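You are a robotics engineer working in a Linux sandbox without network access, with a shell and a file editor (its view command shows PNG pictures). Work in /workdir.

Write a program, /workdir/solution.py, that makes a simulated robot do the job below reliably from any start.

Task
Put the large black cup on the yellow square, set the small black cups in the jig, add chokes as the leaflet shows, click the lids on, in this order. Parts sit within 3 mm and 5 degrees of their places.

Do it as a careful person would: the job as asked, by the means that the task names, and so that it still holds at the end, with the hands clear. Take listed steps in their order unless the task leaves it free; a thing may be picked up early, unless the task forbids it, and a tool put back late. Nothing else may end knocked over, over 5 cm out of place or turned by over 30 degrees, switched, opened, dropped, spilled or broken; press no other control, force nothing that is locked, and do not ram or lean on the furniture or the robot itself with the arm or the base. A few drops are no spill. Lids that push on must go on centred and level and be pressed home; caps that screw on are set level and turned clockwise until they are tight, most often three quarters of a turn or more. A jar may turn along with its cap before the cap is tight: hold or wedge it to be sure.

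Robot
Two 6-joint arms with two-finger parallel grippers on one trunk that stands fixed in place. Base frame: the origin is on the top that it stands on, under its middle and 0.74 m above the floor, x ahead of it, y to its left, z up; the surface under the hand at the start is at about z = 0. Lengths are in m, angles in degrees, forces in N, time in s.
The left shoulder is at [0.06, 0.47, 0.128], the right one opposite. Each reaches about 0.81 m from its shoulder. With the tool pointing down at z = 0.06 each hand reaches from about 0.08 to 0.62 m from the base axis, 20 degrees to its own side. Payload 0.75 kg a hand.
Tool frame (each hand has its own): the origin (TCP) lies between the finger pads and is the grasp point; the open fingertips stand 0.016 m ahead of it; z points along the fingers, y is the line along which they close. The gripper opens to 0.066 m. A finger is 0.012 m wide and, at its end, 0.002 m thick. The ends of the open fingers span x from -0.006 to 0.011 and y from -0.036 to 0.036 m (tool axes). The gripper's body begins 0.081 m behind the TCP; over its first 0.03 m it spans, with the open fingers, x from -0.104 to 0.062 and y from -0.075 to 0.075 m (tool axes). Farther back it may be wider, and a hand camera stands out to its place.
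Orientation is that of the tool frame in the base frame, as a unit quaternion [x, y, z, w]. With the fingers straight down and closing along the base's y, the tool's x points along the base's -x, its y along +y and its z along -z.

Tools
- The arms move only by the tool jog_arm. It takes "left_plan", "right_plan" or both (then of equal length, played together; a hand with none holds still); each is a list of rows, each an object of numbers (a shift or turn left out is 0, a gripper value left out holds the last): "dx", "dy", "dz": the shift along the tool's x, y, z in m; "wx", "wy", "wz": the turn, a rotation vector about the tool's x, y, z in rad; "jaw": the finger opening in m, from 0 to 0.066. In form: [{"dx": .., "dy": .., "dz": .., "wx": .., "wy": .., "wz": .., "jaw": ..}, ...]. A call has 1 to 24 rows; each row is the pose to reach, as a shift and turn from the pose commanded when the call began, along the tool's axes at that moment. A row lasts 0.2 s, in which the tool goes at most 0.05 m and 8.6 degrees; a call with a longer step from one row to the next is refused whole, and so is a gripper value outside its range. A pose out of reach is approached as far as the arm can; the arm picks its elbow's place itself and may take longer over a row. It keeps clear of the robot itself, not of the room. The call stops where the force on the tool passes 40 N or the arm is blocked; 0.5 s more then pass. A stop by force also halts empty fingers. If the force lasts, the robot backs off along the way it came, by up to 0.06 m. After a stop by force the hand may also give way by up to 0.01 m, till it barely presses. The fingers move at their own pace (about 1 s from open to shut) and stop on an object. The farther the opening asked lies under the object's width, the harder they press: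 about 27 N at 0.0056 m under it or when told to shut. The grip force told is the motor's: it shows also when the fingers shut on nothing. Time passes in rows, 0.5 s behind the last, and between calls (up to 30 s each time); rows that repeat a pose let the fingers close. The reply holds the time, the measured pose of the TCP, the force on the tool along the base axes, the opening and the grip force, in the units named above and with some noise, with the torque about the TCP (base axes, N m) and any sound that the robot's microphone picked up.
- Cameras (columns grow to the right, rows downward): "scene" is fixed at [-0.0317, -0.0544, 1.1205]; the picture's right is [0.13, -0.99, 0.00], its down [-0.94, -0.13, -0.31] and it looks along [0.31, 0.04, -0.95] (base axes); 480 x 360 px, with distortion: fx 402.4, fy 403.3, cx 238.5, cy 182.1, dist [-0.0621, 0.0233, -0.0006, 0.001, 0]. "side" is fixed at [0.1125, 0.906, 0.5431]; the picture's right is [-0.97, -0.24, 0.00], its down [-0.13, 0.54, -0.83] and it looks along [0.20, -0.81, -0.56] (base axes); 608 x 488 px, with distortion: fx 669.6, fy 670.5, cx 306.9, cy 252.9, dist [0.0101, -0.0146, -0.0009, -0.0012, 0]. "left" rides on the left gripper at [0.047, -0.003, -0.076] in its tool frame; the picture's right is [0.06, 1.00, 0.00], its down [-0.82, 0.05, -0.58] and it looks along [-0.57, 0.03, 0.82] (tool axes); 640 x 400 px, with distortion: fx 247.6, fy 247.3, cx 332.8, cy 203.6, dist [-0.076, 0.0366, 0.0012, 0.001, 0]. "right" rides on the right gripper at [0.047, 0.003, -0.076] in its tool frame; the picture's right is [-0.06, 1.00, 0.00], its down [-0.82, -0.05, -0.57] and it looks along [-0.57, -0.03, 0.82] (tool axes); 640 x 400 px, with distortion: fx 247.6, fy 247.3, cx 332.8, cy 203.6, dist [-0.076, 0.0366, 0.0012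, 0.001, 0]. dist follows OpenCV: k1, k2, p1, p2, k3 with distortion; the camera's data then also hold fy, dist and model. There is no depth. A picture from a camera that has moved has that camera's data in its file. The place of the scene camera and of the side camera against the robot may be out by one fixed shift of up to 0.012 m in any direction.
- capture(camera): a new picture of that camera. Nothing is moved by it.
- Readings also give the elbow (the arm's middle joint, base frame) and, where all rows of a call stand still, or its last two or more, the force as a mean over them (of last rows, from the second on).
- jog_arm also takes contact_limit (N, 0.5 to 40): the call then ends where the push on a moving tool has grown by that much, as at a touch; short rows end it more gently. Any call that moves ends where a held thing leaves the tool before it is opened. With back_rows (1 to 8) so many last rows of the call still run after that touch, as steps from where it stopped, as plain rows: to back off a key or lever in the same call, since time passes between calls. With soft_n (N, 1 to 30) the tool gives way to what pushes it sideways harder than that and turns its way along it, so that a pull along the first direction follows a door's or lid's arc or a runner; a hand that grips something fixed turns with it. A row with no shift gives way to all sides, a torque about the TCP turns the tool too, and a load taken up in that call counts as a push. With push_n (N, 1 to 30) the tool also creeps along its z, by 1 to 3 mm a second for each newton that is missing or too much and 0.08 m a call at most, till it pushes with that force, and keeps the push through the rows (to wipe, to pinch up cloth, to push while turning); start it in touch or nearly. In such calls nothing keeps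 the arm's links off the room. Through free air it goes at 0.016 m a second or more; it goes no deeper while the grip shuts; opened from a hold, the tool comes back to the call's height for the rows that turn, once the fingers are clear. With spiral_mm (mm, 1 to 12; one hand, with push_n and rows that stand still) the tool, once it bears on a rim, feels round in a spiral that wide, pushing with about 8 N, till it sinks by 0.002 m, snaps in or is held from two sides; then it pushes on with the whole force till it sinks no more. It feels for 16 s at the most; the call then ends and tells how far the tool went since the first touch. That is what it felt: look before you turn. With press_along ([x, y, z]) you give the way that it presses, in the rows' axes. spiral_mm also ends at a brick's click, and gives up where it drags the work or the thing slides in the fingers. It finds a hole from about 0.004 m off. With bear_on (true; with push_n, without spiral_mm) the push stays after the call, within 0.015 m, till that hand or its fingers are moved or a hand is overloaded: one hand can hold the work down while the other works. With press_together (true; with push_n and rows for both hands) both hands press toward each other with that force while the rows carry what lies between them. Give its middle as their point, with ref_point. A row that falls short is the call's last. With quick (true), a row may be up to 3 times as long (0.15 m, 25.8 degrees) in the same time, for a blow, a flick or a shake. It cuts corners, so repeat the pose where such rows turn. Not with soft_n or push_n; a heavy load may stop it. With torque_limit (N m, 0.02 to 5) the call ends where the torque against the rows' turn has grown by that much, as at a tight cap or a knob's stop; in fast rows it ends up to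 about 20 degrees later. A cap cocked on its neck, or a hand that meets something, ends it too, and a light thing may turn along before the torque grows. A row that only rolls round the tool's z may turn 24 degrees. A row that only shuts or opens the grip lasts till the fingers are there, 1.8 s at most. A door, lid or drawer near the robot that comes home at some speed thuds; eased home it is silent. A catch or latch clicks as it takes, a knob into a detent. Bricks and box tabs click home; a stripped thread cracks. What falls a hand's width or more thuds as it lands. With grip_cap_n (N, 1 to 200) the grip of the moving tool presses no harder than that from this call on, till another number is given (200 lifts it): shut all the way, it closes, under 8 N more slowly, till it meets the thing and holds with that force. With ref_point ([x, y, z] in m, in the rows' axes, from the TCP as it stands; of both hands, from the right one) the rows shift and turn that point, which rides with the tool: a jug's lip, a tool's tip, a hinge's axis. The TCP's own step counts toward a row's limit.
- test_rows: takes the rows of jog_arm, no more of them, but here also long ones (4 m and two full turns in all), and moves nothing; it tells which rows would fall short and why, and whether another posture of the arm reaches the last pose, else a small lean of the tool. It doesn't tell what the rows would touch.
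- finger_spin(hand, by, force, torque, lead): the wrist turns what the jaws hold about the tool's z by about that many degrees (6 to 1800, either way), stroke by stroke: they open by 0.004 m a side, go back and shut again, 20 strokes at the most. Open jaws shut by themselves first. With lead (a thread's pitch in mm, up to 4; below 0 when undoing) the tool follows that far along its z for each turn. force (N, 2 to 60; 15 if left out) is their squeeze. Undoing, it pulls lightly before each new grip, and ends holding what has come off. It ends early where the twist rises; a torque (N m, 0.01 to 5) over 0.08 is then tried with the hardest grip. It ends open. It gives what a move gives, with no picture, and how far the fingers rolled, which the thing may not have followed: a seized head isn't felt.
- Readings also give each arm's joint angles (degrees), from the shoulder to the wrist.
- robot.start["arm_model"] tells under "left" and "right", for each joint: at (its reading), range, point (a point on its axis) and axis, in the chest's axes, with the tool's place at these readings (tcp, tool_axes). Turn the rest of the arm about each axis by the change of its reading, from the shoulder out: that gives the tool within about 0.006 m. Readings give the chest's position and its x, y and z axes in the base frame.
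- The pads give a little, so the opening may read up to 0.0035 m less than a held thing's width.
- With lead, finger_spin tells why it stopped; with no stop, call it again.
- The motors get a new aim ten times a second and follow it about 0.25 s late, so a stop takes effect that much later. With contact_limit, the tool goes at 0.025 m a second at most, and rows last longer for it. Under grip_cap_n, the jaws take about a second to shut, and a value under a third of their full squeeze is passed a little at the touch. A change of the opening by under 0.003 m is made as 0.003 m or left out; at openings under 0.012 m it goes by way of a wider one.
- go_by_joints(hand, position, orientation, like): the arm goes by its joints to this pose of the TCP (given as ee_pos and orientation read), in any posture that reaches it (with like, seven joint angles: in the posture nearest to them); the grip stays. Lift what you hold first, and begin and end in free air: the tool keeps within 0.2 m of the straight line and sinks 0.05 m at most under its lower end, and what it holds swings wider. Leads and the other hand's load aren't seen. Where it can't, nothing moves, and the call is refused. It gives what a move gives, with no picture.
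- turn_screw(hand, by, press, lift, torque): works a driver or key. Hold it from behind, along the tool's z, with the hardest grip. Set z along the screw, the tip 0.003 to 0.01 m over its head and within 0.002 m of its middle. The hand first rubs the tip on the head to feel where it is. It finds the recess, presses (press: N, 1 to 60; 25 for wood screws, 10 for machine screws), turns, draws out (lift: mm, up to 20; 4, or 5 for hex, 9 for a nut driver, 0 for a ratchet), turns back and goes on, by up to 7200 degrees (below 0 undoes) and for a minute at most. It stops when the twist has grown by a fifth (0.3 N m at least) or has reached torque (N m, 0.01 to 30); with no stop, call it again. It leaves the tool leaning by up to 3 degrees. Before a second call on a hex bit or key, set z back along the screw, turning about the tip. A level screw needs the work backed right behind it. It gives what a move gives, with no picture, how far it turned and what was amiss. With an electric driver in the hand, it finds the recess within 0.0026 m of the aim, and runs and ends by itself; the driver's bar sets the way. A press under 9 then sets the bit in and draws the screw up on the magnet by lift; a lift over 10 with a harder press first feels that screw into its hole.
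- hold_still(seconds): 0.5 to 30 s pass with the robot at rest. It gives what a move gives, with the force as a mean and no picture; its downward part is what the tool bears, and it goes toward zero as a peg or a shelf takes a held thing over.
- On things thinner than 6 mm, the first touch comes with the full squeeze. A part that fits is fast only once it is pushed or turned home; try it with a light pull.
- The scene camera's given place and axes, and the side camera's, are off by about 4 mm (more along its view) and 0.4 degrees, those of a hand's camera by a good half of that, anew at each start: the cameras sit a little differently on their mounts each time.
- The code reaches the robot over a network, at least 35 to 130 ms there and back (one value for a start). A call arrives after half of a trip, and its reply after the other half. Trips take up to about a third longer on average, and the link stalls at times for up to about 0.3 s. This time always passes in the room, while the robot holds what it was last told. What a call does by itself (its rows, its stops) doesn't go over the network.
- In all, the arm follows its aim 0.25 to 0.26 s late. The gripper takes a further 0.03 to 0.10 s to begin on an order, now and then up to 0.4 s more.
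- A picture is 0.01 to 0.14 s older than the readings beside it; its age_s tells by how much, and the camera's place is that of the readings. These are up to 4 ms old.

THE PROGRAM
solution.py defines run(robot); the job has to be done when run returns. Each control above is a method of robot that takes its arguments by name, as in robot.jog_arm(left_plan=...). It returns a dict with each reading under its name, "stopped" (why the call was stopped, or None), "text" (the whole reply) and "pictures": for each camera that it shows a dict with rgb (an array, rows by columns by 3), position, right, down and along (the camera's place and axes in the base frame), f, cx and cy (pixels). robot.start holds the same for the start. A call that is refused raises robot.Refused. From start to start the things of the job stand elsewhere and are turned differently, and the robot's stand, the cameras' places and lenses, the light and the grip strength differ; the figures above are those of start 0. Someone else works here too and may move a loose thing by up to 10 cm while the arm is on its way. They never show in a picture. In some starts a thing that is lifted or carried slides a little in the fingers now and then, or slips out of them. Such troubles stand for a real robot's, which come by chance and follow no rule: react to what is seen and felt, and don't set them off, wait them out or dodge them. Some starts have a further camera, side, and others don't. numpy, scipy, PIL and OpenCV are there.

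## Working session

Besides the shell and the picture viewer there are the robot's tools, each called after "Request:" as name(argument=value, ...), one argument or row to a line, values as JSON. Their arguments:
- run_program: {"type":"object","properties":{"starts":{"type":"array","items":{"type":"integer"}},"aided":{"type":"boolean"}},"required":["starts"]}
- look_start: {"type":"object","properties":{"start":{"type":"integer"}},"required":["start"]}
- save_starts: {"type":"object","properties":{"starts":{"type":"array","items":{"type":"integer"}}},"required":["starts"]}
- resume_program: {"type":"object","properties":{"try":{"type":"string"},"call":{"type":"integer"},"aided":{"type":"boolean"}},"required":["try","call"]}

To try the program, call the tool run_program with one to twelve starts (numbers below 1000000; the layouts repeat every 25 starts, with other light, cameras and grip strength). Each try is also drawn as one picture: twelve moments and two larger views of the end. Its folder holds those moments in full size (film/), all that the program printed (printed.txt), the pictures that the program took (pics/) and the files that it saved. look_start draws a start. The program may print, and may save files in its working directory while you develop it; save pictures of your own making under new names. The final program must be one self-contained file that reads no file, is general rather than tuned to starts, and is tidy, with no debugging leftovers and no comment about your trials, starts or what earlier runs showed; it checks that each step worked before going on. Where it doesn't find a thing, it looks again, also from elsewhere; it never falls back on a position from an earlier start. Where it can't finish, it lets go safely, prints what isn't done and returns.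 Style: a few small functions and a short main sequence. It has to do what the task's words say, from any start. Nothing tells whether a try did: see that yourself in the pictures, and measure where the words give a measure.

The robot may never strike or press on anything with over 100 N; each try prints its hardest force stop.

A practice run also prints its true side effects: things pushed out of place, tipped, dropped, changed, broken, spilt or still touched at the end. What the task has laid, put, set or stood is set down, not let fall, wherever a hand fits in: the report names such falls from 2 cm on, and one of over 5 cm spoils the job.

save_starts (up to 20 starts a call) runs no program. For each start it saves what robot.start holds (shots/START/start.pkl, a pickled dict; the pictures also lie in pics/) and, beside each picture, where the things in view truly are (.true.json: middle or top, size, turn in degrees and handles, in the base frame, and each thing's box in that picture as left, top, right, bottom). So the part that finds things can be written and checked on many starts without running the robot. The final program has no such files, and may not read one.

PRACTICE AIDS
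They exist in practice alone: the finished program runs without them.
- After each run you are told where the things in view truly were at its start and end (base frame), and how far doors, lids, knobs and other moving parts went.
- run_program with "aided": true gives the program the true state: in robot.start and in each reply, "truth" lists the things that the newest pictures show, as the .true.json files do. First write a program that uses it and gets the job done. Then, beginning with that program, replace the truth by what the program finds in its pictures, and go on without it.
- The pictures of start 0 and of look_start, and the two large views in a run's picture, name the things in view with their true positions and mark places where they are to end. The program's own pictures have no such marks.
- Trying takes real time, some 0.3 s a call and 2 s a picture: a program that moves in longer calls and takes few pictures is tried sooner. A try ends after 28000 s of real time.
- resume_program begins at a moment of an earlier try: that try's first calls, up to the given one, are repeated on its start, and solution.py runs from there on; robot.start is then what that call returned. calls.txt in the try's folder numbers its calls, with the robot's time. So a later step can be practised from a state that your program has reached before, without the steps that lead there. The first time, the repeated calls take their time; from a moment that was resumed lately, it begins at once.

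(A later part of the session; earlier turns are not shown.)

```bash
cd /workdir; cat src/a_geom.py src/b_view.py src/c_things.py
```

```text
"""Pot four chokes: the large cup goes on its square, then cups, chokes and lids go into the jig.

The arms are soft and read a few degrees wrong, so each is first calibrated on the jig, and every
grasp and every insertion is measured with the camera of the hand that does it.
"""
from dataclasses import dataclass
from itertools import product

import cv2
import numpy as np
from scipy.ndimage import map_coordinates
from scipy.optimize import least_squares
from scipy.spatial.transform import Rotation

RAD = np.pi / 180


class Trouble(Exception):
    """A step did not work; the caller may look again and retry."""


# ---------------------------------------------------------------- geometry

SHOULDER = {"left": np.array([0.06, 0.47, 0.128]), "right": np.array([0.06, -0.47, 0.128])}
UPPER_ARM, FOREARM, HAND = 0.30585, 0.3, 0.1998
TIPS = np.array([0.004, 0.0, 0.016])        # middle of the fingertips in the tool frame


def frame(rot=np.eye(3), at=(0, 0, 0)):
    pose = np.eye(4)
    pose[:3, :3], pose[:3, 3] = rot, at
    return pose


def shift(x=0.0, y=0.0, z=0.0):
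    return frame(at=(x, y, z))


def turn(axis, angle):
    pose, (i, j) = np.eye(4), {"x": (1, 2), "y": (2, 0), "z": (0, 1)}[axis]
    pose[i, i] = pose[j, j] = np.cos(angle)
    pose[j, i], pose[i, j] = np.sin(angle), -np.sin(angle)
    return pose


def inv(pose):
    return frame(pose[:3, :3].T, -pose[:3, :3].T @ pose[:3, 3])


def apply(pose, points):
    return np.asarray(points) @ pose[:3, :3].T + pose[:3, 3]


def twist(six):
    """The pose of a shift and a rotation vector."""
    return frame(cv2.Rodrigues(np.array(six[3:], float))[0], six[:3])


def untwist(pose):
    return np.r_[pose[:3, 3], Rotation.from_matrix(pose[:3, :3]).as_rotvec()]


def apart(one, other):
    """Level distance between two poses."""
    return np.linalg.norm(one[:2, 3] - other[:2, 3])


def circle(radius, z, count=48):
    angle = np.arange(count) * 2 * np.pi / count
    return np.c_[radius * np.cos(angle), radius * np.sin(angle), np.full(count, z)]


def grid(xs, ys, zs=(0.0,)):
    return np.stack(np.meshgrid(xs, ys, zs), -1).reshape(-1, 3)


def links(side, q):
    """Frames at the elbow, the wrist and the tool for six joint angles."""
    elbow = frame(at=SHOULDER[side]) @ turn("z", q[0]) @ turn("y", q[1]) @ shift(z=UPPER_ARM) @ turn("y", q[2])
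    wrist = elbow @ shift(z=FOREARM) @ turn("z", q[3]) @ turn("y", q[4])
    return elbow, wrist, wrist @ turn("z", q[5]) @ shift(z=HAND)


def forward(side, q):
    return links(side, q)[2]


def joints(side, pose, least_bend=0.0):
    """Joint angles for a tool pose, elbow up; where it is out of reach, the nearest to it."""
    wrist = pose[:3, 3] - HAND * pose[:3, 2] - SHOULDER[side]
    far = np.linalg.norm(wrist)
    bend = np.arccos(np.clip((far**2 - UPPER_ARM**2 - FOREARM**2) / (2 * UPPER_ARM * FOREARM), -1, np.cos(least_bend)))
    lean = np.arccos(wrist[2] / far) - np.arctan2(FOREARM * np.sin(bend), UPPER_ARM + FOREARM * np.cos(bend))
    waist = np.arctan2(wrist[1], wrist[0])
    m = (turn("z", waist) @ turn("y", lean + bend))[:3, :3].T @ pose[:3, :3]
    return np.array([waist, lean, bend, np.arctan2(m[1, 2], m[0, 2]), np.arccos(np.clip(m[2, 2], -1, 1)),
                     np.arctan2(m[2, 1], -m[2, 0])])


def facing(yaw, tilt=0.0):
    """Fingers down, camera looking toward yaw, the tips tilted that way about the closing axis."""
    return turn("z", yaw) @ turn("y", np.pi - tilt)


def bearing(side, pose):
    return np.arctan2(pose[1, 3] - SHOULDER[side][1], pose[0, 3] - SHOULDER[side][0])


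# ---------------------------------------------------------------- pictures

TABLE = grid(np.arange(-0.04, 0.7, 0.005), np.arange(-0.74, 0.74, 0.005))
HUES = {"red": 5, "yellow": 43, "green": 110, "blue": 245}


def camera_pose(picture):
    axes = np.array([picture["right"], picture["down"], picture["along"]]).T
    return frame(Rotation.from_matrix(axes).as_matrix(), picture["position"])


def sample(image, pixels):
    """The image's values at pixels; NaN outside it."""
    return map_coordinates(image, [pixels[..., 1], pixels[..., 0]], order=1, cval=np.nan)


def ramp(values, low, high):
    return np.clip((values - low) / (high - low), 0, 1)


class View:
    """A picture with its lens and its pose, scaled so that the table is a neutral grey of 1."""

    def __init__(self, picture, pose, hidden=()):
        self.picture = picture  #D
        self.pose, self.rgb = pose, picture["rgb"].astype(np.float32)
        self.focal = np.array([picture["f"], picture.get("fy", picture["f"])])
        self.middle = np.array([picture["cx"], picture["cy"]])
        self.dist = np.array(picture.get("dist", np.zeros(5)), float)
        for outline in hidden:
            cv2.fillConvexPoly(self.rgb, cv2.convexHull(self.pixels(outline).astype(np.int32)), (np.nan,) * 3)
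        self.rgb /= self.table_colour()
        self.grey, self.chroma = self.rgb.mean(2), np.ptp(self.rgb, axis=2)

    def table_colour(self):
        colours = self.colours(TABLE[::37])
        colours = colours[np.isfinite(colours[:, 0])] if np.isfinite(colours).sum() > 30 else self.rgb[:100].reshape(-1, 3)
        grey = colours.mean(1)
        plain = (np.ptp(colours, axis=1) < 0.35 * grey) & (grey > 0.6 * np.median(grey))
        return np.median(colours[plain] if plain.any() else colours, 0) + 1

    def pixels(self, points):
        """Where points of the base frame show in the picture."""
        local = (np.asarray(points) - self.pose[:3, 3]) @ self.pose[:3, :3]
        x, y = np.moveaxis(np.clip(local[..., :2] / np.maximum(local[..., 2:], 1e-3), -3, 3), -1, 0)
        k1, k2, p1, p2, k3 = self.dist
        r2 = x * x + y * y
        grow = 1 + r2 * (k1 + r2 * (k2 + r2 * k3))
        return self.middle + self.focal * np.stack([x * grow + 2 * p1 * x * y + p2 * (r2 + 2 * x * x),
                                                    y * grow + 2 * p2 * x * y + p1 * (r2 + 2 * y * y)], -1)

    def colours(self, points):
        pixels = self.pixels(points)
        return np.stack([sample(self.rgb[..., k], pixels) for k in range(3)], -1)

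    def colour_name(self, points):
        """The nearest of the four colours to the mean colour at these points."""
        mean = np.nansum(self.colours(points), 0).astype(np.float32)
        hue = cv2.cvtColor(mean[None, None], cv2.COLOR_RGB2HSV)[0, 0, 0]
        return min(HUES, key=lambda name: abs((hue - HUES[name] + 180) % 360 - 180))

    def tint(self, colour):
        r, g, b = np.moveaxis(self.rgb, 2, 0)
        if colour == "yellow":
            return np.minimum(r, g) - b
        main, one, other = {"red": (r, g, b), "green": (g, r, b), "blue": (b, r, g)}[colour]
        return main - np.maximum(one, other)

    def paint(self, kind):
        """From 0 to 1, how much each pixel looks black, pitch black, white, cream, vivid or yellow."""
        vivid = self.chroma / (self.grey + 0.15)
        if kind == "black":
            return ramp(self.grey, 0.62, 0.35) * ramp(self.chroma, 0.2, 0.1)
        if kind == "pitch":
            return ramp(self.grey, 0.42, 0.25) * ramp(self.chroma, 0.2, 0.1)
        if kind == "white":
            return ramp(self.grey, 1.15, 1.45) * ramp(vivid, 0.5, 0.3)
        if kind == "cream":
            return ramp(self.tint("yellow") / (self.grey + 0.15), 0.05, 0.13) * ramp(vivid, 0.65, 0.45) * ramp(self.grey, 0.5, 0.8)
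        if kind == "vivid":
            cool = np.maximum(self.rgb[..., 1] - self.rgb[..., 0], self.rgb[..., 2] - self.rgb[..., 1]) / (self.grey + 0.15)
            return np.maximum(ramp(vivid, 0.35, 0.55), ramp(vivid, 0.13, 0.25) * ramp(cool, 0.0, 0.08))
        return ramp(self.tint("yellow") / (self.grey + 0.15), 0.3, 0.6)

    def match(self, image, inside, outside, places, shown=0.8):
        """At each place, how well the image covers a pattern's inside points and spares its outside ones.

        Each outside point comes with alternatives; a share of the pattern, at least shown, must be in view.
        """
        def mean(values):
            seen = np.isfinite(values)
            return np.where(seen.mean(1) > shown, np.nansum(values, 1) / np.maximum(seen.sum(1), 1), np.nan)
        score = mean(sample(image, self.pixels(places[:, None] + inside)))
        likely = score > 0.3
        score[likely] -= 1.6 * mean(sample(image, self.pixels(places[likely, None, None] + outside)).min(2))
        return np.nan_to_num(score)

    def best_match(self, image, inside, outside, places, yaws):
        """The best score of a pattern over places and turns, and its pose there."""
        scores = np.array([self.match(image, apply(turn("z", yaw), inside), apply(turn("z", yaw), outside)[:, None], places, 0.6)
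                           for yaw in yaws])
        yaw, place = np.unravel_index(scores.argmax(), scores.shape)
        return scores.max(), frame(at=places[place]) @ turn("z", yaws[yaw])

    def edges(self, image, pose, points, along, outward, reach, least):
        """Near each point of a model's edge, where the image falls most toward the outward side.

        Gives the points at which it falls by at least so much, the pixels found for them and the edge's normals.
        """
        pixels = self.pixels(apply(pose, points))
        tangent = self.pixels(apply(pose, points + 1e-4 * along)) - pixels
        normals = tangent[:, ::-1] * (1, -1) / (np.linalg.norm(tangent, axis=1, keepdims=True) + 1e-12)
        normals *= np.sign(((self.pixels(apply(pose, points + 1e-4 * outward)) - pixels) * normals).sum(1))[:, None]
        steps = np.arange(-reach - 2, reach + 2.01, 0.5)
        profile = sample(image, pixels[:, None] + steps[:, None] * normals[:, None])
        fall = np.nan_to_num(profile[:, :-4] - profile[:, 4:])
        best = np.argmax(fall[:, 1:-1], 1) + 1
        before, peak, after = (fall[np.arange(len(fall)), best + k] for k in (-1, 0, 1))
        off = steps[best + 2] + np.clip(0.25 * (before - after) / np.minimum(before - 2 * peak + after, -1e-6), -0.5, 0.5)
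        ok = (peak > least) & (peak >= before) & (peak >= after)
        return points[ok], (pixels + off[:, None] * normals)[ok], normals[ok]

    def fit(self, guess, measure, doubt, reaches, slack=1.0):
        """Move a model until its edges lie on the picture's.

        measure(pose, reach) gives a list of edges; each row of doubt is a shift and turn by which the guess may be off.
        Gives the pose and the edges that agree with it within slack pixels.
        """
        move = np.zeros(6)
        for reach in reaches:
            points, found, normals = map(np.concatenate, zip(*measure(guess @ twist(move @ doubt), reach)))

            def misses(trial):
                return ((self.pixels(apply(guess @ twist(trial @ doubt), points)) - found) * normals).sum(1) / slack
            for _ in range(4):
                miss = misses(move)
                slope = np.array([misses(move + 1e-3 * unit) - miss for unit in np.eye(6)]).T / 1e-3
                weight = 1 / (1 + (miss / (0.15 + 0.15 * reach))**2)
                move -= np.linalg.solve(slope.T * weight @ slope + np.eye(6), slope.T * weight @ miss + move)
        good = abs(misses(move)) < 1
        return guess @ twist(move @ doubt), (points[good], found[good], normals[good])


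# ---------------------------------------------------------------- the things of the job

# Doubts about a part's pose, as rows of shifts and turns.
ON_TABLE = np.diag((0.006, 0.006, 0.0015, 0.005, 0.005, 0))
GRIPPED = np.diag((0.003, 0.003, 0.0005, 0.005, 0.005, 0))
IN_NEST = np.diag((0.002, 0.002, 0.004, 0.03, 0.03, 0))


def in_hand(grip):
    """A held part may slide between the pads and pivot about the line along which they close."""
    x, y, z, pads = inv(grip)[:3].T
    return np.array([np.r_[0.002 * x, 0, 0, 0], np.r_[0.003 * z, 0, 0, 0], 4 * RAD * np.r_[np.cross(pads, y), y],
                     np.r_[0.0005 * y, 0, 0, 0], 0.5 * RAD * np.r_[np.cross(pads, x), x], np.zeros(6)])


@dataclass(frozen=True)
class Shape:
    """A kind of round part, with its origin in the middle of its foot."""
    name: str
    radius: float
    height: float
    face: float         # height of the face that shows from above
    paint: str
    rings: tuple        # round edges: radius, height, facing up (1) or down (-1) or seen all round (0), outward sign
    tips: float         # height of the fingertips in a grip
    span: float         # opening in a grip
    wide: float         # opening on the way down
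    aside: float = 0.0  # distance of the grip from the axis

    def top(self):
        """Points on the face that shows from above."""
        return np.vstack([circle(0.6 * self.radius, self.face, 7), circle(0.82 * self.radius, self.face, 11)])

    def spots(self, view, places, least=0.6, shown=0.8):
        """Poses at which such a part seems to stand, the clearest first."""
        outside = np.stack([circle(self.radius + 0.007, z, 16) for z in (0, self.face)], 1)
        scores = view.match(view.paint(self.paint), self.top(), outside, places, shown)
        found = []
        while len(scores) and scores.max() > least:
            near = np.linalg.norm(places - places[scores.argmax()], axis=1) < 1.6 * self.radius
            found.append((scores.max(), frame(at=places[near & (scores > scores.max() - 0.04)].mean(0))))
            scores[near] = 0
        return found

    def contrast(self, view, guess):
        """An image that falls from the part to its surroundings."""
        if self.paint == "cream":
            own = np.ma.median(np.ma.masked_invalid(view.colours(apply(guess, self.top()))), 0).filled(1.5)
            return -0.4 * np.tanh(np.linalg.norm(view.rgb - own, axis=2))
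        return view.chroma if self.paint == "vivid" else -np.sqrt(view.grey + 0.02)

    def outline(self, view, pose):
        """The points of the round edges that show in the view, with the outward direction at each."""
        eye, radial, rows = apply(inv(pose), view.pose[:3, 3]), circle(1, 0, 64), []
        for radius, z, cap, sign in self.rings:
            points = circle(radius, z, 64)
            shown = np.isfinite(sample(view.grey, view.pixels(apply(pose, points))))
            rows.append(np.c_[points, sign * radial][shown & (cap * (eye[2] - z) * ((eye - points) * radial).sum(1) <= 0)])
        return np.hsplit(np.vstack(rows), 2)

    def fit(self, view, guess, doubt):
        """The part's pose in this view, and the share of its outline that agrees with it."""
        image, least = self.contrast(view, guess), 0.05
        pixel = np.linalg.norm(apply(guess, (0, 0, self.face)) - view.pose[:3, 3]) / view.focal[0]
        across = np.linspace(-1, 1, 13)
        for scale in (1.5, 0.5):
            trials = scale * grid(across, across, across[::2])
            moves = (trials @ doubt[:3])[:, None]
            points, outward = self.outline(view, guess)
            moved = points + moves[..., :3] + np.cross(moves[..., 3:], points)
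            step = outward * max(pixel, scale * abs(doubt[0]).max() / 10)
            inner, outer = (sample(image, view.pixels(apply(guess, moved + sign * step))) for sign in (-1, 1))
            votes = np.nan_to_num(np.clip((inner - outer) / (3 * least), 0, 1)).sum(1)
            guess = guess @ twist(moves[np.argmax(votes - 2 * (trials**2).sum(1)), 0])

        def measure(pose, reach):
            points, outward = self.outline(view, pose)
            return [view.edges(image, pose, points, np.cross((0, 0, 1), outward), outward, reach, least)]
        pose, edges = view.fit(guess, measure, doubt, (3, 2, 2), 1.5 if self.paint == "vivid" else 1.0)
        self.__dict__["edges"] = edges  #D
        return pose, len(edges[0]) / max(len(self.outline(view, pose)[0]), 24)


LARGE_CUP = Shape("large cup", 0.065, 0.125, 0.125, "pitch", ((0.0615, 0.125, 0, 1), (0.064, 0.125, 0, 1)),
                  0.105, 0.0035, 0.03, 0.0628)
CUP = Shape("small cup", 0.026, 0.036, 0.036, "black", ((0.026, 0.036, 0, 1), (0.0238, 0.036, -1, 1)), 0.021, 0.0503, 0.066)
CHOKE = Shape("choke", 0.0215, 0.022, 0.021, "vivid", ((0.0201, 0.0205, 1, 1), (0.0201, 0.0015, -1, 1)), 0.015, 0.042, 0.066)
LID = Shape("lid", 0.026, 0.023, 0.009, "cream", ((0.026, 0.009, 1, 1), (0.026, 0.006, -1, 1), (0.0057, 0.023, 0, -1)),
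            0.0125, 0.0175, 0.045)


@dataclass(eq=False)
class Part:
    shape: Shape
    pose: np.ndarray
    colour: str = ""

    def __str__(self):
        return f"{self.colour} {self.shape.name}".strip()


PLATE_TOP, PLATE_HALF, NEST_PITCH = 0.0085, 0.1, 0.09
BAND_RADIUS, NEST_RADIUS, NEST_HEIGHT = 0.041, 0.0326, 0.0113


class Jig:
    """The jig's pose, with its origin on the plate, and its nests by colour."""

    def __init__(self, pose, nests):
        self.pose, self.nests = pose, nests

    @classmethod
    def find(cls, view):
        """The jig, where the view shows four bands of four colours; else None."""
        middles = grid((-NEST_PITCH / 2, NEST_PITCH / 2), (-NEST_PITCH / 2, NEST_PITCH / 2))
        band = circle(BAND_RADIUS - 0.004, 0, 12)
        image = cv2.dilate(view.paint("vivid"), np.ones((3, 3)))
        score, pose = view.best_match(image, np.vstack(middles[:, None] + band), np.vstack(middles[:, None] + 0.5 * band),
                                      TABLE[np.linalg.norm(TABLE[:, :2] - (0.3, 0), axis=1) < 0.3] + (0, 0, PLATE_TOP),
                                      np.arange(-40, 41, 10) * RAD)
        nests = {view.colour_name(apply(pose, middle + band)): middle for middle in middles}
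        note("jig", score, mm(pose[:3, 3]), list(nests))  #D
        return cls(pose, nests) if score > 0.5 and len(nests) == 4 else None

    def nest(self, colour, pose=None):
        return (self.pose if pose is None else pose) @ frame(at=self.nests[colour])

    def fit(self, view, doubt, reaches):
        """The jig's pose as this view shows it, from the edges of the coloured bands."""
        tints = {colour: view.tint(colour) for colour in self.nests}
        radial = circle(1, 0, 64)

        def measure(pose, reach):
            eye, edges = apply(inv(pose), view.pose[:3, 3]), []
            for colour, middle in self.nests.items():
                for radius, sign in ((BAND_RADIUS, 1), (NEST_RADIUS, -1))[:1 + (reach < 4)]:
                    over = radius * radial + (eye - middle - radius * radial) * NEST_HEIGHT / eye[2]
                    rays = radial[np.linalg.norm(over[:, :2], axis=1) > NEST_RADIUS + 0.002 + 0.001 * sign]
                    edge = view.edges(tints[colour], pose, middle + radius * rays, np.cross((0, 0, 1), rays), sign * rays,
                                      reach, 0.1)
                    lit = sample(view.grey, edge[1] + 3 * edge[2]) > 0.55
                    edges.append([column[lit] for column in edge])
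            return edges
        return view.fit(self.pose, measure, np.diag(doubt), reaches)

    def slide(self, view, most):
        """Turn a view's pose so that the bands fall roughly where its picture has them."""
        slides = np.mgrid[-most:most + 1:2, -most:most + 1:2].reshape(2, -1).T
        score = 0
        for colour in self.nests:
            band = view.pixels(apply(self.nest(colour), circle(BAND_RADIUS - 0.003, 0, 24)))
            tint = cv2.GaussianBlur(np.clip(np.nan_to_num(view.tint(colour)), 0, 0.4), (0, 0), most / 30)
            score = score + np.nan_to_num(sample(tint, band + slides[:, None])).sum(1)
        middle = view.pixels(self.pose[:3, 3]) - view.middle
        rays = [np.r_[pixel / view.focal, 1] for pixel in (middle, middle + slides[np.argmax(score)])]
        view.pose = view.pose @ frame(Rotation.align_vectors(rays[:1], rays[1:])[0].as_matrix())


SQUARE_HALF = 0.094


def square_sides(half, count):
    """Points round a square, and the directions along and out of its sides there."""
    side = np.c_[np.full(count, half), np.linspace(-0.85, 0.85, count) * half, np.zeros(count)]
    turns = [turn("z", k * np.pi / 2) for k in range(4)]
    return [np.vstack([apply(t, row) for t in turns]) for row in (side, np.tile((0, 1, 0), (count, 1)), np.tile((1, 0, 0), (count, 1)))]


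def spot_square(view):
    return view.best_match(view.paint("yellow"), square_sides(SQUARE_HALF - 0.015, 5)[0], square_sides(SQUARE_HALF + 0.01, 5)[0],
                           TABLE[::3], np.arange(-40, 41, 10) * RAD)


def fit_square(view, guess, doubt, reaches):
    image = view.tint("yellow")
    return view.fit(guess, lambda pose, reach: [view.edges(image, pose, *square_sides(SQUARE_HALF, 30), reach, 0.35)],
                    np.diag(doubt), reaches)


LEAFLET_HALF, LEAFLET_DEPTH, LEAFLET_HEIGHT = 0.21, 0.193, 0.265


def leaflet_face(across, up):
    """Points on the leaflet, from the middle of its lower edge; it leans back along x."""
    return grid(up, across)[:, [0, 1, 0]] * (LEAFLET_DEPTH, LEAFLET_HALF, LEAFLET_HEIGHT)


def spot_leaflet(view):
    ends = grid((0.0, 0.02), (-LEAFLET_HALF - 0.02, LEAFLET_HALF + 0.02))
    return view.best_match(cv2.dilate(view.paint("white"), np.ones((3, 3))),
                           leaflet_face(np.linspace(-0.95, 0.95, 9), (0.03, 0.4, 0.75)),
                           np.vstack([grid((-0.012,), np.linspace(-0.19, 0.19, 9)), ends]),
                           TABLE[TABLE[:, 0] > 0.35][::3], np.arange(-20, 21, 4) * RAD)
```

```bash
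cd /workdir; cat src/d_arm.py src/e_plan.py
```

```text
# ---------------------------------------------------------------- arms

CAMERA_PLACE = {"left": (0.047, -0.0028, -0.0757), "right": (0.047, 0.0028, -0.0757)}
JOINT_SIGNS = {"left": (-1, 1, 1, -1, 1, -1), "right": (1, 1, 1, 1, 1, 1)}
JOINT_ZEROS = (0, 11.21, -11.21, 0, -0.04, 0)           # the upper arm is cranked
STIFFNESS = np.array([43, 265, 227, 10, 37, 10])        # of the joints, in N m per rad
FINE = np.array([0.02, 1, 0.005, 1, 1, 0.1])            # their share in fine moves; the waist and the elbow stick and jump
FINGER = np.array([(0.014, -0.001, 0.018), (-0.002, -0.001, 0.018), (0.014, 0.003, 0.018), (-0.02, -0.001, -0.06),
                   (0.019, 0.026, -0.03), (0.019, 0.06, -0.04), (-0.02, 0.06, -0.06)])


def gravity(q):
    """How hard gravity turns each joint, on a scale where 1 is the arm stretched out level."""
    pitch = q[1] + q[2]
    hand = np.sin(pitch + q[4] * np.cos(q[3]))
    outer = 0.8 * np.sin(pitch) + 0.2 * hand
    return np.array([0, 0.55 * np.sin(q[1]) + 0.45 * outer, outer, 0, hand, 0])


class Arm:
    """One arm. It learns its joints' sag and friction, and leads its aim by that much."""

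    def __init__(self, robot, side):
        self.robot, self.side = robot, side
        self.offset = np.zeros(6)                       # true joint angle less its reading
        self.lead = RAD * np.array([[0, 0, 0, 0, 0, 0],                       # constant,
                                    [0, -1.4, -0.7, 0, -0.2, 0],              # times gravity,
                                    [0.28, 0.55, 0.44, 0.2, 0.15, 0.3]]).T    # times direction
        self.doubt = np.tile(np.diag([0.1, 0.4, 0.12])**2 * RAD**2, (6, 1, 1))
        self.way = np.zeros(6)                          # the direction in which each joint last turned
        self.aim = None                                 # commanded joint angles
        self.load = np.zeros(3), 0.0                    # where a held weight hangs in the tool frame, and how much
        self.held, self.grip = None, None               # the part in the fingers, and its pose in the tool frame
        self.heard = ""
        self.read(robot.start)
        turned = inv(self.pose) @ camera_pose(robot.start["pictures"][side])
        self.mount = self.given_mount = frame(turned[:3, :3], CAMERA_PLACE[side])

    def read(self, reply):
        """Take the joint angles from a reply, sharpened by the finer reading of the tool's place."""
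        self.reply = reply  #D
        q = RAD * (np.delete(reply[self.side + "_joint angles"], 2) * JOINT_SIGNS[self.side] + JOINT_ZEROS)
        slope = self.slope(q, np.zeros(3))
        miss = reply[self.side + "_ee_pos"] - forward(self.side, q)[:3, 3]
        self.reading = q + slope.T @ np.linalg.solve(slope @ slope.T + 0.02 * np.eye(3), miss)
        self.width = reply[self.side + "_width"]
        self.heard += str(reply.get("heard") or "")

    @property
    def q(self):
        return self.reading + self.offset

    @property
    def pose(self):
        return forward(self.side, self.q)

    def holds(self):
        """Whether the opening is that of a grip on the part that should be held."""
        return abs(self.width - self.held.shape.span) < min(0.004, 0.75 * self.held.shape.span)

    def bending(self, q, point, force):
        """How far the joints give under an upward force at a point of the tool frame."""
        return force * self.slope(q, point)[2] / STIFFNESS

    def slope(self, q, point):
        """How a point of the tool frame moves with each joint."""
        places = np.array([apply(forward(self.side, q + 1e-4 * unit), point) for unit in np.r_[np.zeros((1, 6)), np.eye(6)]])
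        return (places[1:] - places[0]).T / 1e-4

    def reach(self, q, point, place):
        """Joint angles near q that bring a point of the tool frame to a place, by the joints that move finely."""
        for _ in range(2):
            slope = self.slope(q, point)
            q = q + FINE * (slope.T @ np.linalg.solve(slope * FINE @ slope.T, place - apply(forward(self.side, q), point)))
        return q

    def led(self, q, way):
        """The aim that brings the joints to q when they arrive turning this way."""
        carried = self.bending(q, *self.load) if self.load[1] else 0
        return q - self.offset + (self.lead * np.c_[np.ones(6), gravity(q), way]).sum(1) + carried

    def fix_aim(self):
        """Rows count from the commanded pose, so make that pose known by an absolute move on the spot."""
        self.aim, self.way = self.led(self.q, np.zeros(6)), np.zeros(6)
        pose = forward(self.side, self.aim)
        try:
            self.read(self.robot.go_by_joints(hand=self.side, position=pose[:3, 3].tolist(),
                                              orientation=Rotation.from_matrix(pose[:3, :3]).as_quat().tolist()))
        except self.robot.Refused as why:
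            note("fix_aim refused", why)  #D
            self.aim = self.reading

    def rows(self, path, step, angle):
        """How many rows each leg of a path of joint angles takes, at such a step and turn a row."""
        poses = [forward(self.side, q) for q in path]
        moves = np.array([untwist(inv(one) @ other) for one, other in zip(poses, poses[1:])]).reshape(-1, 2, 3)
        return (np.linalg.norm(moves, axis=2) / (step, angle)).max(1)

    def send(self, aims, jaw=None):
        """Play joint aims as rows, dividing steps that are too long; a stopped call raises Trouble."""
        ends = [self.aim, *aims]
        aims = [aim for one, other, rows in zip(ends, ends[1:], self.rows(ends, 0.04, 7.5 * RAD))
                for aim in np.linspace(one, other, 2 + int(rows))[1:]]
        for first in range(0, len(aims), 24):
            back = inv(forward(self.side, self.aim))
            rows = [dict(zip(("dx", "dy", "dz", "wx", "wy", "wz"), untwist(back @ forward(self.side, aim)).tolist()),
                         **({} if jaw is None else {"jaw": jaw})) for aim in aims[first:first + 24]]
            reply = self.robot.jog_arm(**{self.side + "_plan": rows})
            self.read(reply)
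            self.aim = aims[first:first + 24][-1]
            record("jog", self)  #D
            if reply["stopped"] or "out of reach" in reply["text"]:
                note("SHORT", reply["text"][-300:])  #D
                self.fix_aim()
            if reply["stopped"]:
                raise Trouble(f"the {self.side} arm stopped: {reply['stopped']}")

    def follow(self, path, jaw=None, learn=True):
        """Go through joint angles, one set a row."""
        last, aims = self.q, [self.aim]
        for q in path:
            moving = abs(q - last) > 0.07 * RAD
            self.way = np.where(moving, np.sign(q - last), self.way)
            last = np.where(moving, q, last)
            aims.append(np.where(moving, self.led(q, self.way), aims[-1]))
        self.send(aims[1:] + aims[-1:], jaw)
        if learn:
            terms = np.c_[np.ones(6), gravity(last), self.way]
            for j in np.flatnonzero(aims[-1] != aims[0]):
                self.doubt[j] += np.diag([0.05, 0, 0.02])**2 * RAD**2
                spread = self.doubt[j] @ terms[j]
                gain = spread / (terms[j] @ spread + (0.12 * RAD)**2)
                self.lead[j] += gain * np.clip(last[j] - self.q[j], -RAD, RAD)
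                self.doubt[j] -= np.outer(gain, spread)

    def run(self, path, step=0.03, jaw=None):
        """Follow a finely given path of joint angles, easing in and out, by at most step a row."""
        rows = np.r_[0, np.cumsum(self.rows(path, step, 5.5 * RAD) + 1e-6)]
        count = int(np.ceil(1.57 * rows[-1]))
        marks = rows[-1] * (0.5 - 0.5 * np.cos(np.pi * np.arange(1, count + 1) / count))
        self.follow(np.array([np.interp(marks, rows, angles) for angles in np.transpose(path)]).T, jaw)

    def glide(self, goal, step=0.015, jaw=None):
        """Go straight to a tool pose nearby."""
        start = self.pose
        move = untwist(inv(start) @ goal)
        self.run([joints(self.side, start @ twist(move * part), 15 * RAD) for part in np.linspace(0, 1, 12)], step, jaw)

    def lower(self, place, entry, beyond):
        """Line the held part's foot up just over the entry height, then sink it past its place until something bears it."""
        def step(height):
            self.follow([self.reach(self.q, self.grip[:3, 3], place + (0, 0, height))], learn=height > entry)
            note("    step", mm(height), mm((self.pose @ self.grip)[:3, 3] - place))  #D
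            return (self.pose @ self.grip)[:3, 3] - place - (0, 0, height)
        self.ease()
        step(entry + 0.006)
        for _ in range(4):
            if np.linalg.norm(step(entry + 0.003)[:2]) < 0.0006:
                break
        for height in np.arange(entry, -beyond, -0.0025):
            if step(height)[2] > 0.0045:
                break

    def press(self, q, force):
        """From the joint angles q, bear straight down on what is under the fingertips."""
        give = self.bending(q, TIPS, -force)
        self.way = np.sign(give) * (abs(give) > 0.2 * RAD)
        goal = self.led(q, self.way) + give
        self.send(list(np.linspace(self.aim, goal, 4)[[1, 2, 3, 3]]))

    def ease(self):
        """Stay, but stop pushing."""
        self.way = np.zeros(6)
        self.send(list(np.linspace(self.aim, self.led(self.q, self.way), 5)[1:]))

    def set_jaw(self, jaw):
        self.send([self.aim] * 3, jaw)

    def outlines(self):
        """Boxes round the foot, the upper arm, the forearm and the hand."""
        elbow, wrist, tool = links(self.side, self.q)
        cube = 0.035 * grid((-1, 1), (-1, 1), (-1, 1))
        ends = [SHOULDER[self.side] + cube, elbow[:3, 3] + 1.5 * cube, wrist[:3, 3] + cube]
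        hand = np.vstack([grid((-0.03, 0.05), (-0.08, 0.08), (-0.12, -0.06)), grid((-0.12,), (-0.035, 0.035), (-0.16, -0.08)),
                          grid((0,), (-0.04, 0.04), (0.02,))])
        foot = np.vstack([circle(0.105, -0.125, 8), circle(0.06, 0, 8), grid((-0.2,), (-0.07, 0.07), (-0.125, -0.06))])
        return [SHOULDER[self.side] + foot, np.vstack(ends[:2]), np.vstack(ends[1:]), np.vstack([ends[2], apply(tool, hand)])]

    def look(self):
        reply = self.robot.capture(camera=self.side)
        picture = reply["pictures"][self.side]
        fingers = [apply(self.pose, (FINGER + (0, self.width / 2, 0)) * (1, sign, 1)) for sign in (1, -1)]
        view = View(picture, self.pose @ self.mount, fingers)
        record("look", self, view, truth=reply.get("truth"))  #D
        return view


def calibrate(arms, jig, sightings):
    """Fit joint offsets, camera mounts and the jig's pose to the band edges in the hands' pictures."""
    doubt = np.r_[[0.02, 0.02, 0.0005, 5 * RAD],
                  np.tile(np.r_[RAD * np.array([0.7, 0.7, 0.7, 2, 2, 3]), [0.002] * 3, [0.3 * RAD] * 3], 2)]
    rough = jig.pose

    def misses(scaled):
        x = scaled * doubt
        jig.pose = rough @ shift(*x[:3]) @ turn("z", x[3])
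        for arm, own in zip(arms, x[4:].reshape(2, 12)):
            arm.offset, arm.mount = own[:6], arm.given_mount @ twist(own[6:])
        out = [scaled]
        for arm, reading, view, (points, found, normals) in sightings:
            view.pose = forward(arm.side, reading + arm.offset) @ arm.mount
            out.append(0.3 * ((view.pixels(apply(jig.pose, points)) - found) * normals).sum(1))
        return np.concatenate(out)
    left = misses(least_squares(misses, np.zeros(len(doubt)), loss="soft_l1").x)[len(doubt):] / 0.3
    return np.median(abs(left))


# ---------------------------------------------------------------- planning

# The hand as balls (x, y, z, radius) in the tool frame; obstacles as upright cylinders (x, y, radius, top).
FINGER_BALLS = np.array([(0.005, 0.001, 0.012, 0.005), (0.004, 0.003, -0.002, 0.009), (0.002, 0.008, -0.025, 0.016),
                         (0, 0.012, -0.055, 0.024)])
BODY_BALLS = np.array([(0, 0.055, -0.095, 0.028), (0, -0.055, -0.095, 0.028), (0, 0, -0.105, 0.045), (0.048, 0, -0.085, 0.022),
                       (-0.078, 0, -0.115, 0.037), (0, 0, -0.2, 0.05)])
ROBOT_FEET = [(0, 0, 0.05, 0.1), (0, 0, 0.025, 0.25)] + [(x, y, radius, top) for x, y, _ in SHOULDER.values()
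                                                        for radius, top in ((0.105, 0.006), (0.065, 0.16))]
WALL_X, WALL_Y = 0.76, -0.7


def clearance(side, q, jaw, obstacles, cargo=np.zeros((0, 4))):
    """The least gap between the hand, with what it carries, and the obstacles."""
    finger = FINGER_BALLS + (0, jaw / 2, 0, 0)
    balls = np.vstack([finger, finger * (1, -1, 1, 1), BODY_BALLS, cargo])
    middles = apply(forward(side, q), balls[:, :3])
    beside = np.linalg.norm(middles[:, None, :2] - obstacles[:, :2], axis=2) - obstacles[:, 2]
    above = middles[:, 2:] - obstacles[:, 3]
    gaps = np.hypot(beside.clip(0), above.clip(0)) + np.maximum(beside, above).clip(None, 0)
    return (np.minimum(gaps.min(1), np.minimum(WALL_X - middles[:, 0], middles[:, 1] - WALL_Y)) - balls[:, 3]).min()


def crowding(gap):
    return np.inf if gap < 0.004 else (max(0.02 - gap, 0) / 0.008)**2


def strain(q):
    """How awkward a posture is; infinite beyond what the joints do well."""
    waist, lean, bend, roll, pitch, spin = q / RAD
    out = np.sin([q[1], q[1] + q[2], q[1] + q[2] + q[4] * np.cos(q[3])]) @ (UPPER_ARM, FOREARM, 0.07)
    room = out - 0.138 - 0.045 * min(abs(spin) / 70, 1)         # between the hand and the arm's own foot
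    if lean > 68 or not 22 < bend < 160 or abs(roll) > 100 or not 14 < pitch < 120 or abs(spin) > 160 or room < 0:
        return np.inf
    return ((max(55 - bend, 0) / 22)**2 + (max(30 - pitch, 0) / 12)**2 + (max(0.02 - room, 0) / 0.008)**2
            + 0.3 * (spin / 90)**2 + 0.3 * (roll / 60)**2)


def best_turn(side, place, hold, shape, obstacles):
    """The cost and the tool pose of the best way round to hold a part at a place; hold is the tool in the part's frame."""
    best = np.inf, None
    for yaw in bearing(side, place) + np.arange(-165, 180, 15) * RAD:
        tool = frame(at=place[:3, 3]) @ turn("z", yaw) @ hold
        postures = [joints(side, shift(z=rise) @ tool) for rise in (0, 0.035)]
        cost = max(map(strain, postures))
        if cost < best[0]:
            cost += crowding(min(clearance(side, q, shape.wide, obstacles) for q in postures))
            best = min(best, (cost, tool), key=lambda option: option[0])
    return best


@dataclass
class Move:
    """How one arm takes a part and sets it down: the tool poses at both ends."""
    cost: float
    arm: Arm = None
    take: np.ndarray = None
    leave: np.ndarray = None


def plan_move(arms, shape, start, goal, obstacles):
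    """The easiest move of an upright part from one place to another."""
    best = Move(np.inf)
    tilts = (0, 10, 20, 30, 40, 48, 55, 60) if shape.aside else (0, 8, -8, 15, 22, 29, 35)
    for arm, tilt, aside in product(arms, tilts, {shape.aside, -shape.aside}):
        lead = shape.aside and (shape.height - shape.tips) * np.tan(tilt * RAD) * 0.6
        hold = shift(lead, aside, shape.tips + 0.005 * abs(np.sin(tilt * RAD))) @ facing(0, tilt * RAD) @ frame(at=-TIPS)
        cost, tools = (tilt / 18)**2, []
        for place in (start, goal):
            if cost < best.cost:
                more, tool = best_turn(arm.side, place, hold, shape, obstacles)
                cost, tools = cost + more, tools + [tool]
        if cost < best.cost:
            best = Move(cost, arm, *tools)
    return best


def plan_path(side, start, goal, jaw, obstacles, cargo):
    """Joint angles from start to a tool pose: up, across and down, no higher than keeps it clear."""
    ends, options = (forward(side, start), goal), []
    for rise, pull in product((0, 0.02, 0.04, 0.07, 0.1, 0.14, 0.18), (0, 0.08)):
        top = max(end[2, 3] for end in ends) + rise
        raised = [shift(-pull * np.cos(bearing(side, end)), -pull * np.sin(bearing(side, end)), top - end[2, 3]) @ end
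                  for end in ends]
        corners = [start] + [joints(side, pose, 24 * RAD) for pose in raised + [goal]]
        path = np.vstack([np.linspace(one, other, 2 + int(abs(other - one).max() / (2.5 * RAD)))
                          for one, other in zip(corners, corners[1:])])
        gaps = np.array([clearance(side, q, jaw, obstacles, cargo) for q in path])
        gap = gaps.min() + max(0.02 - min(gaps[0], gaps[-1]), 0)
        options.append((crowding(gap) + 10 * rise + 10 * pull, path))
        if gap > 0.02:
            break
    cost, path = min(options, key=lambda option: option[0])
    if np.isinf(cost):
        raise Trouble(f"no clear way for the {side} arm")
    return path
```

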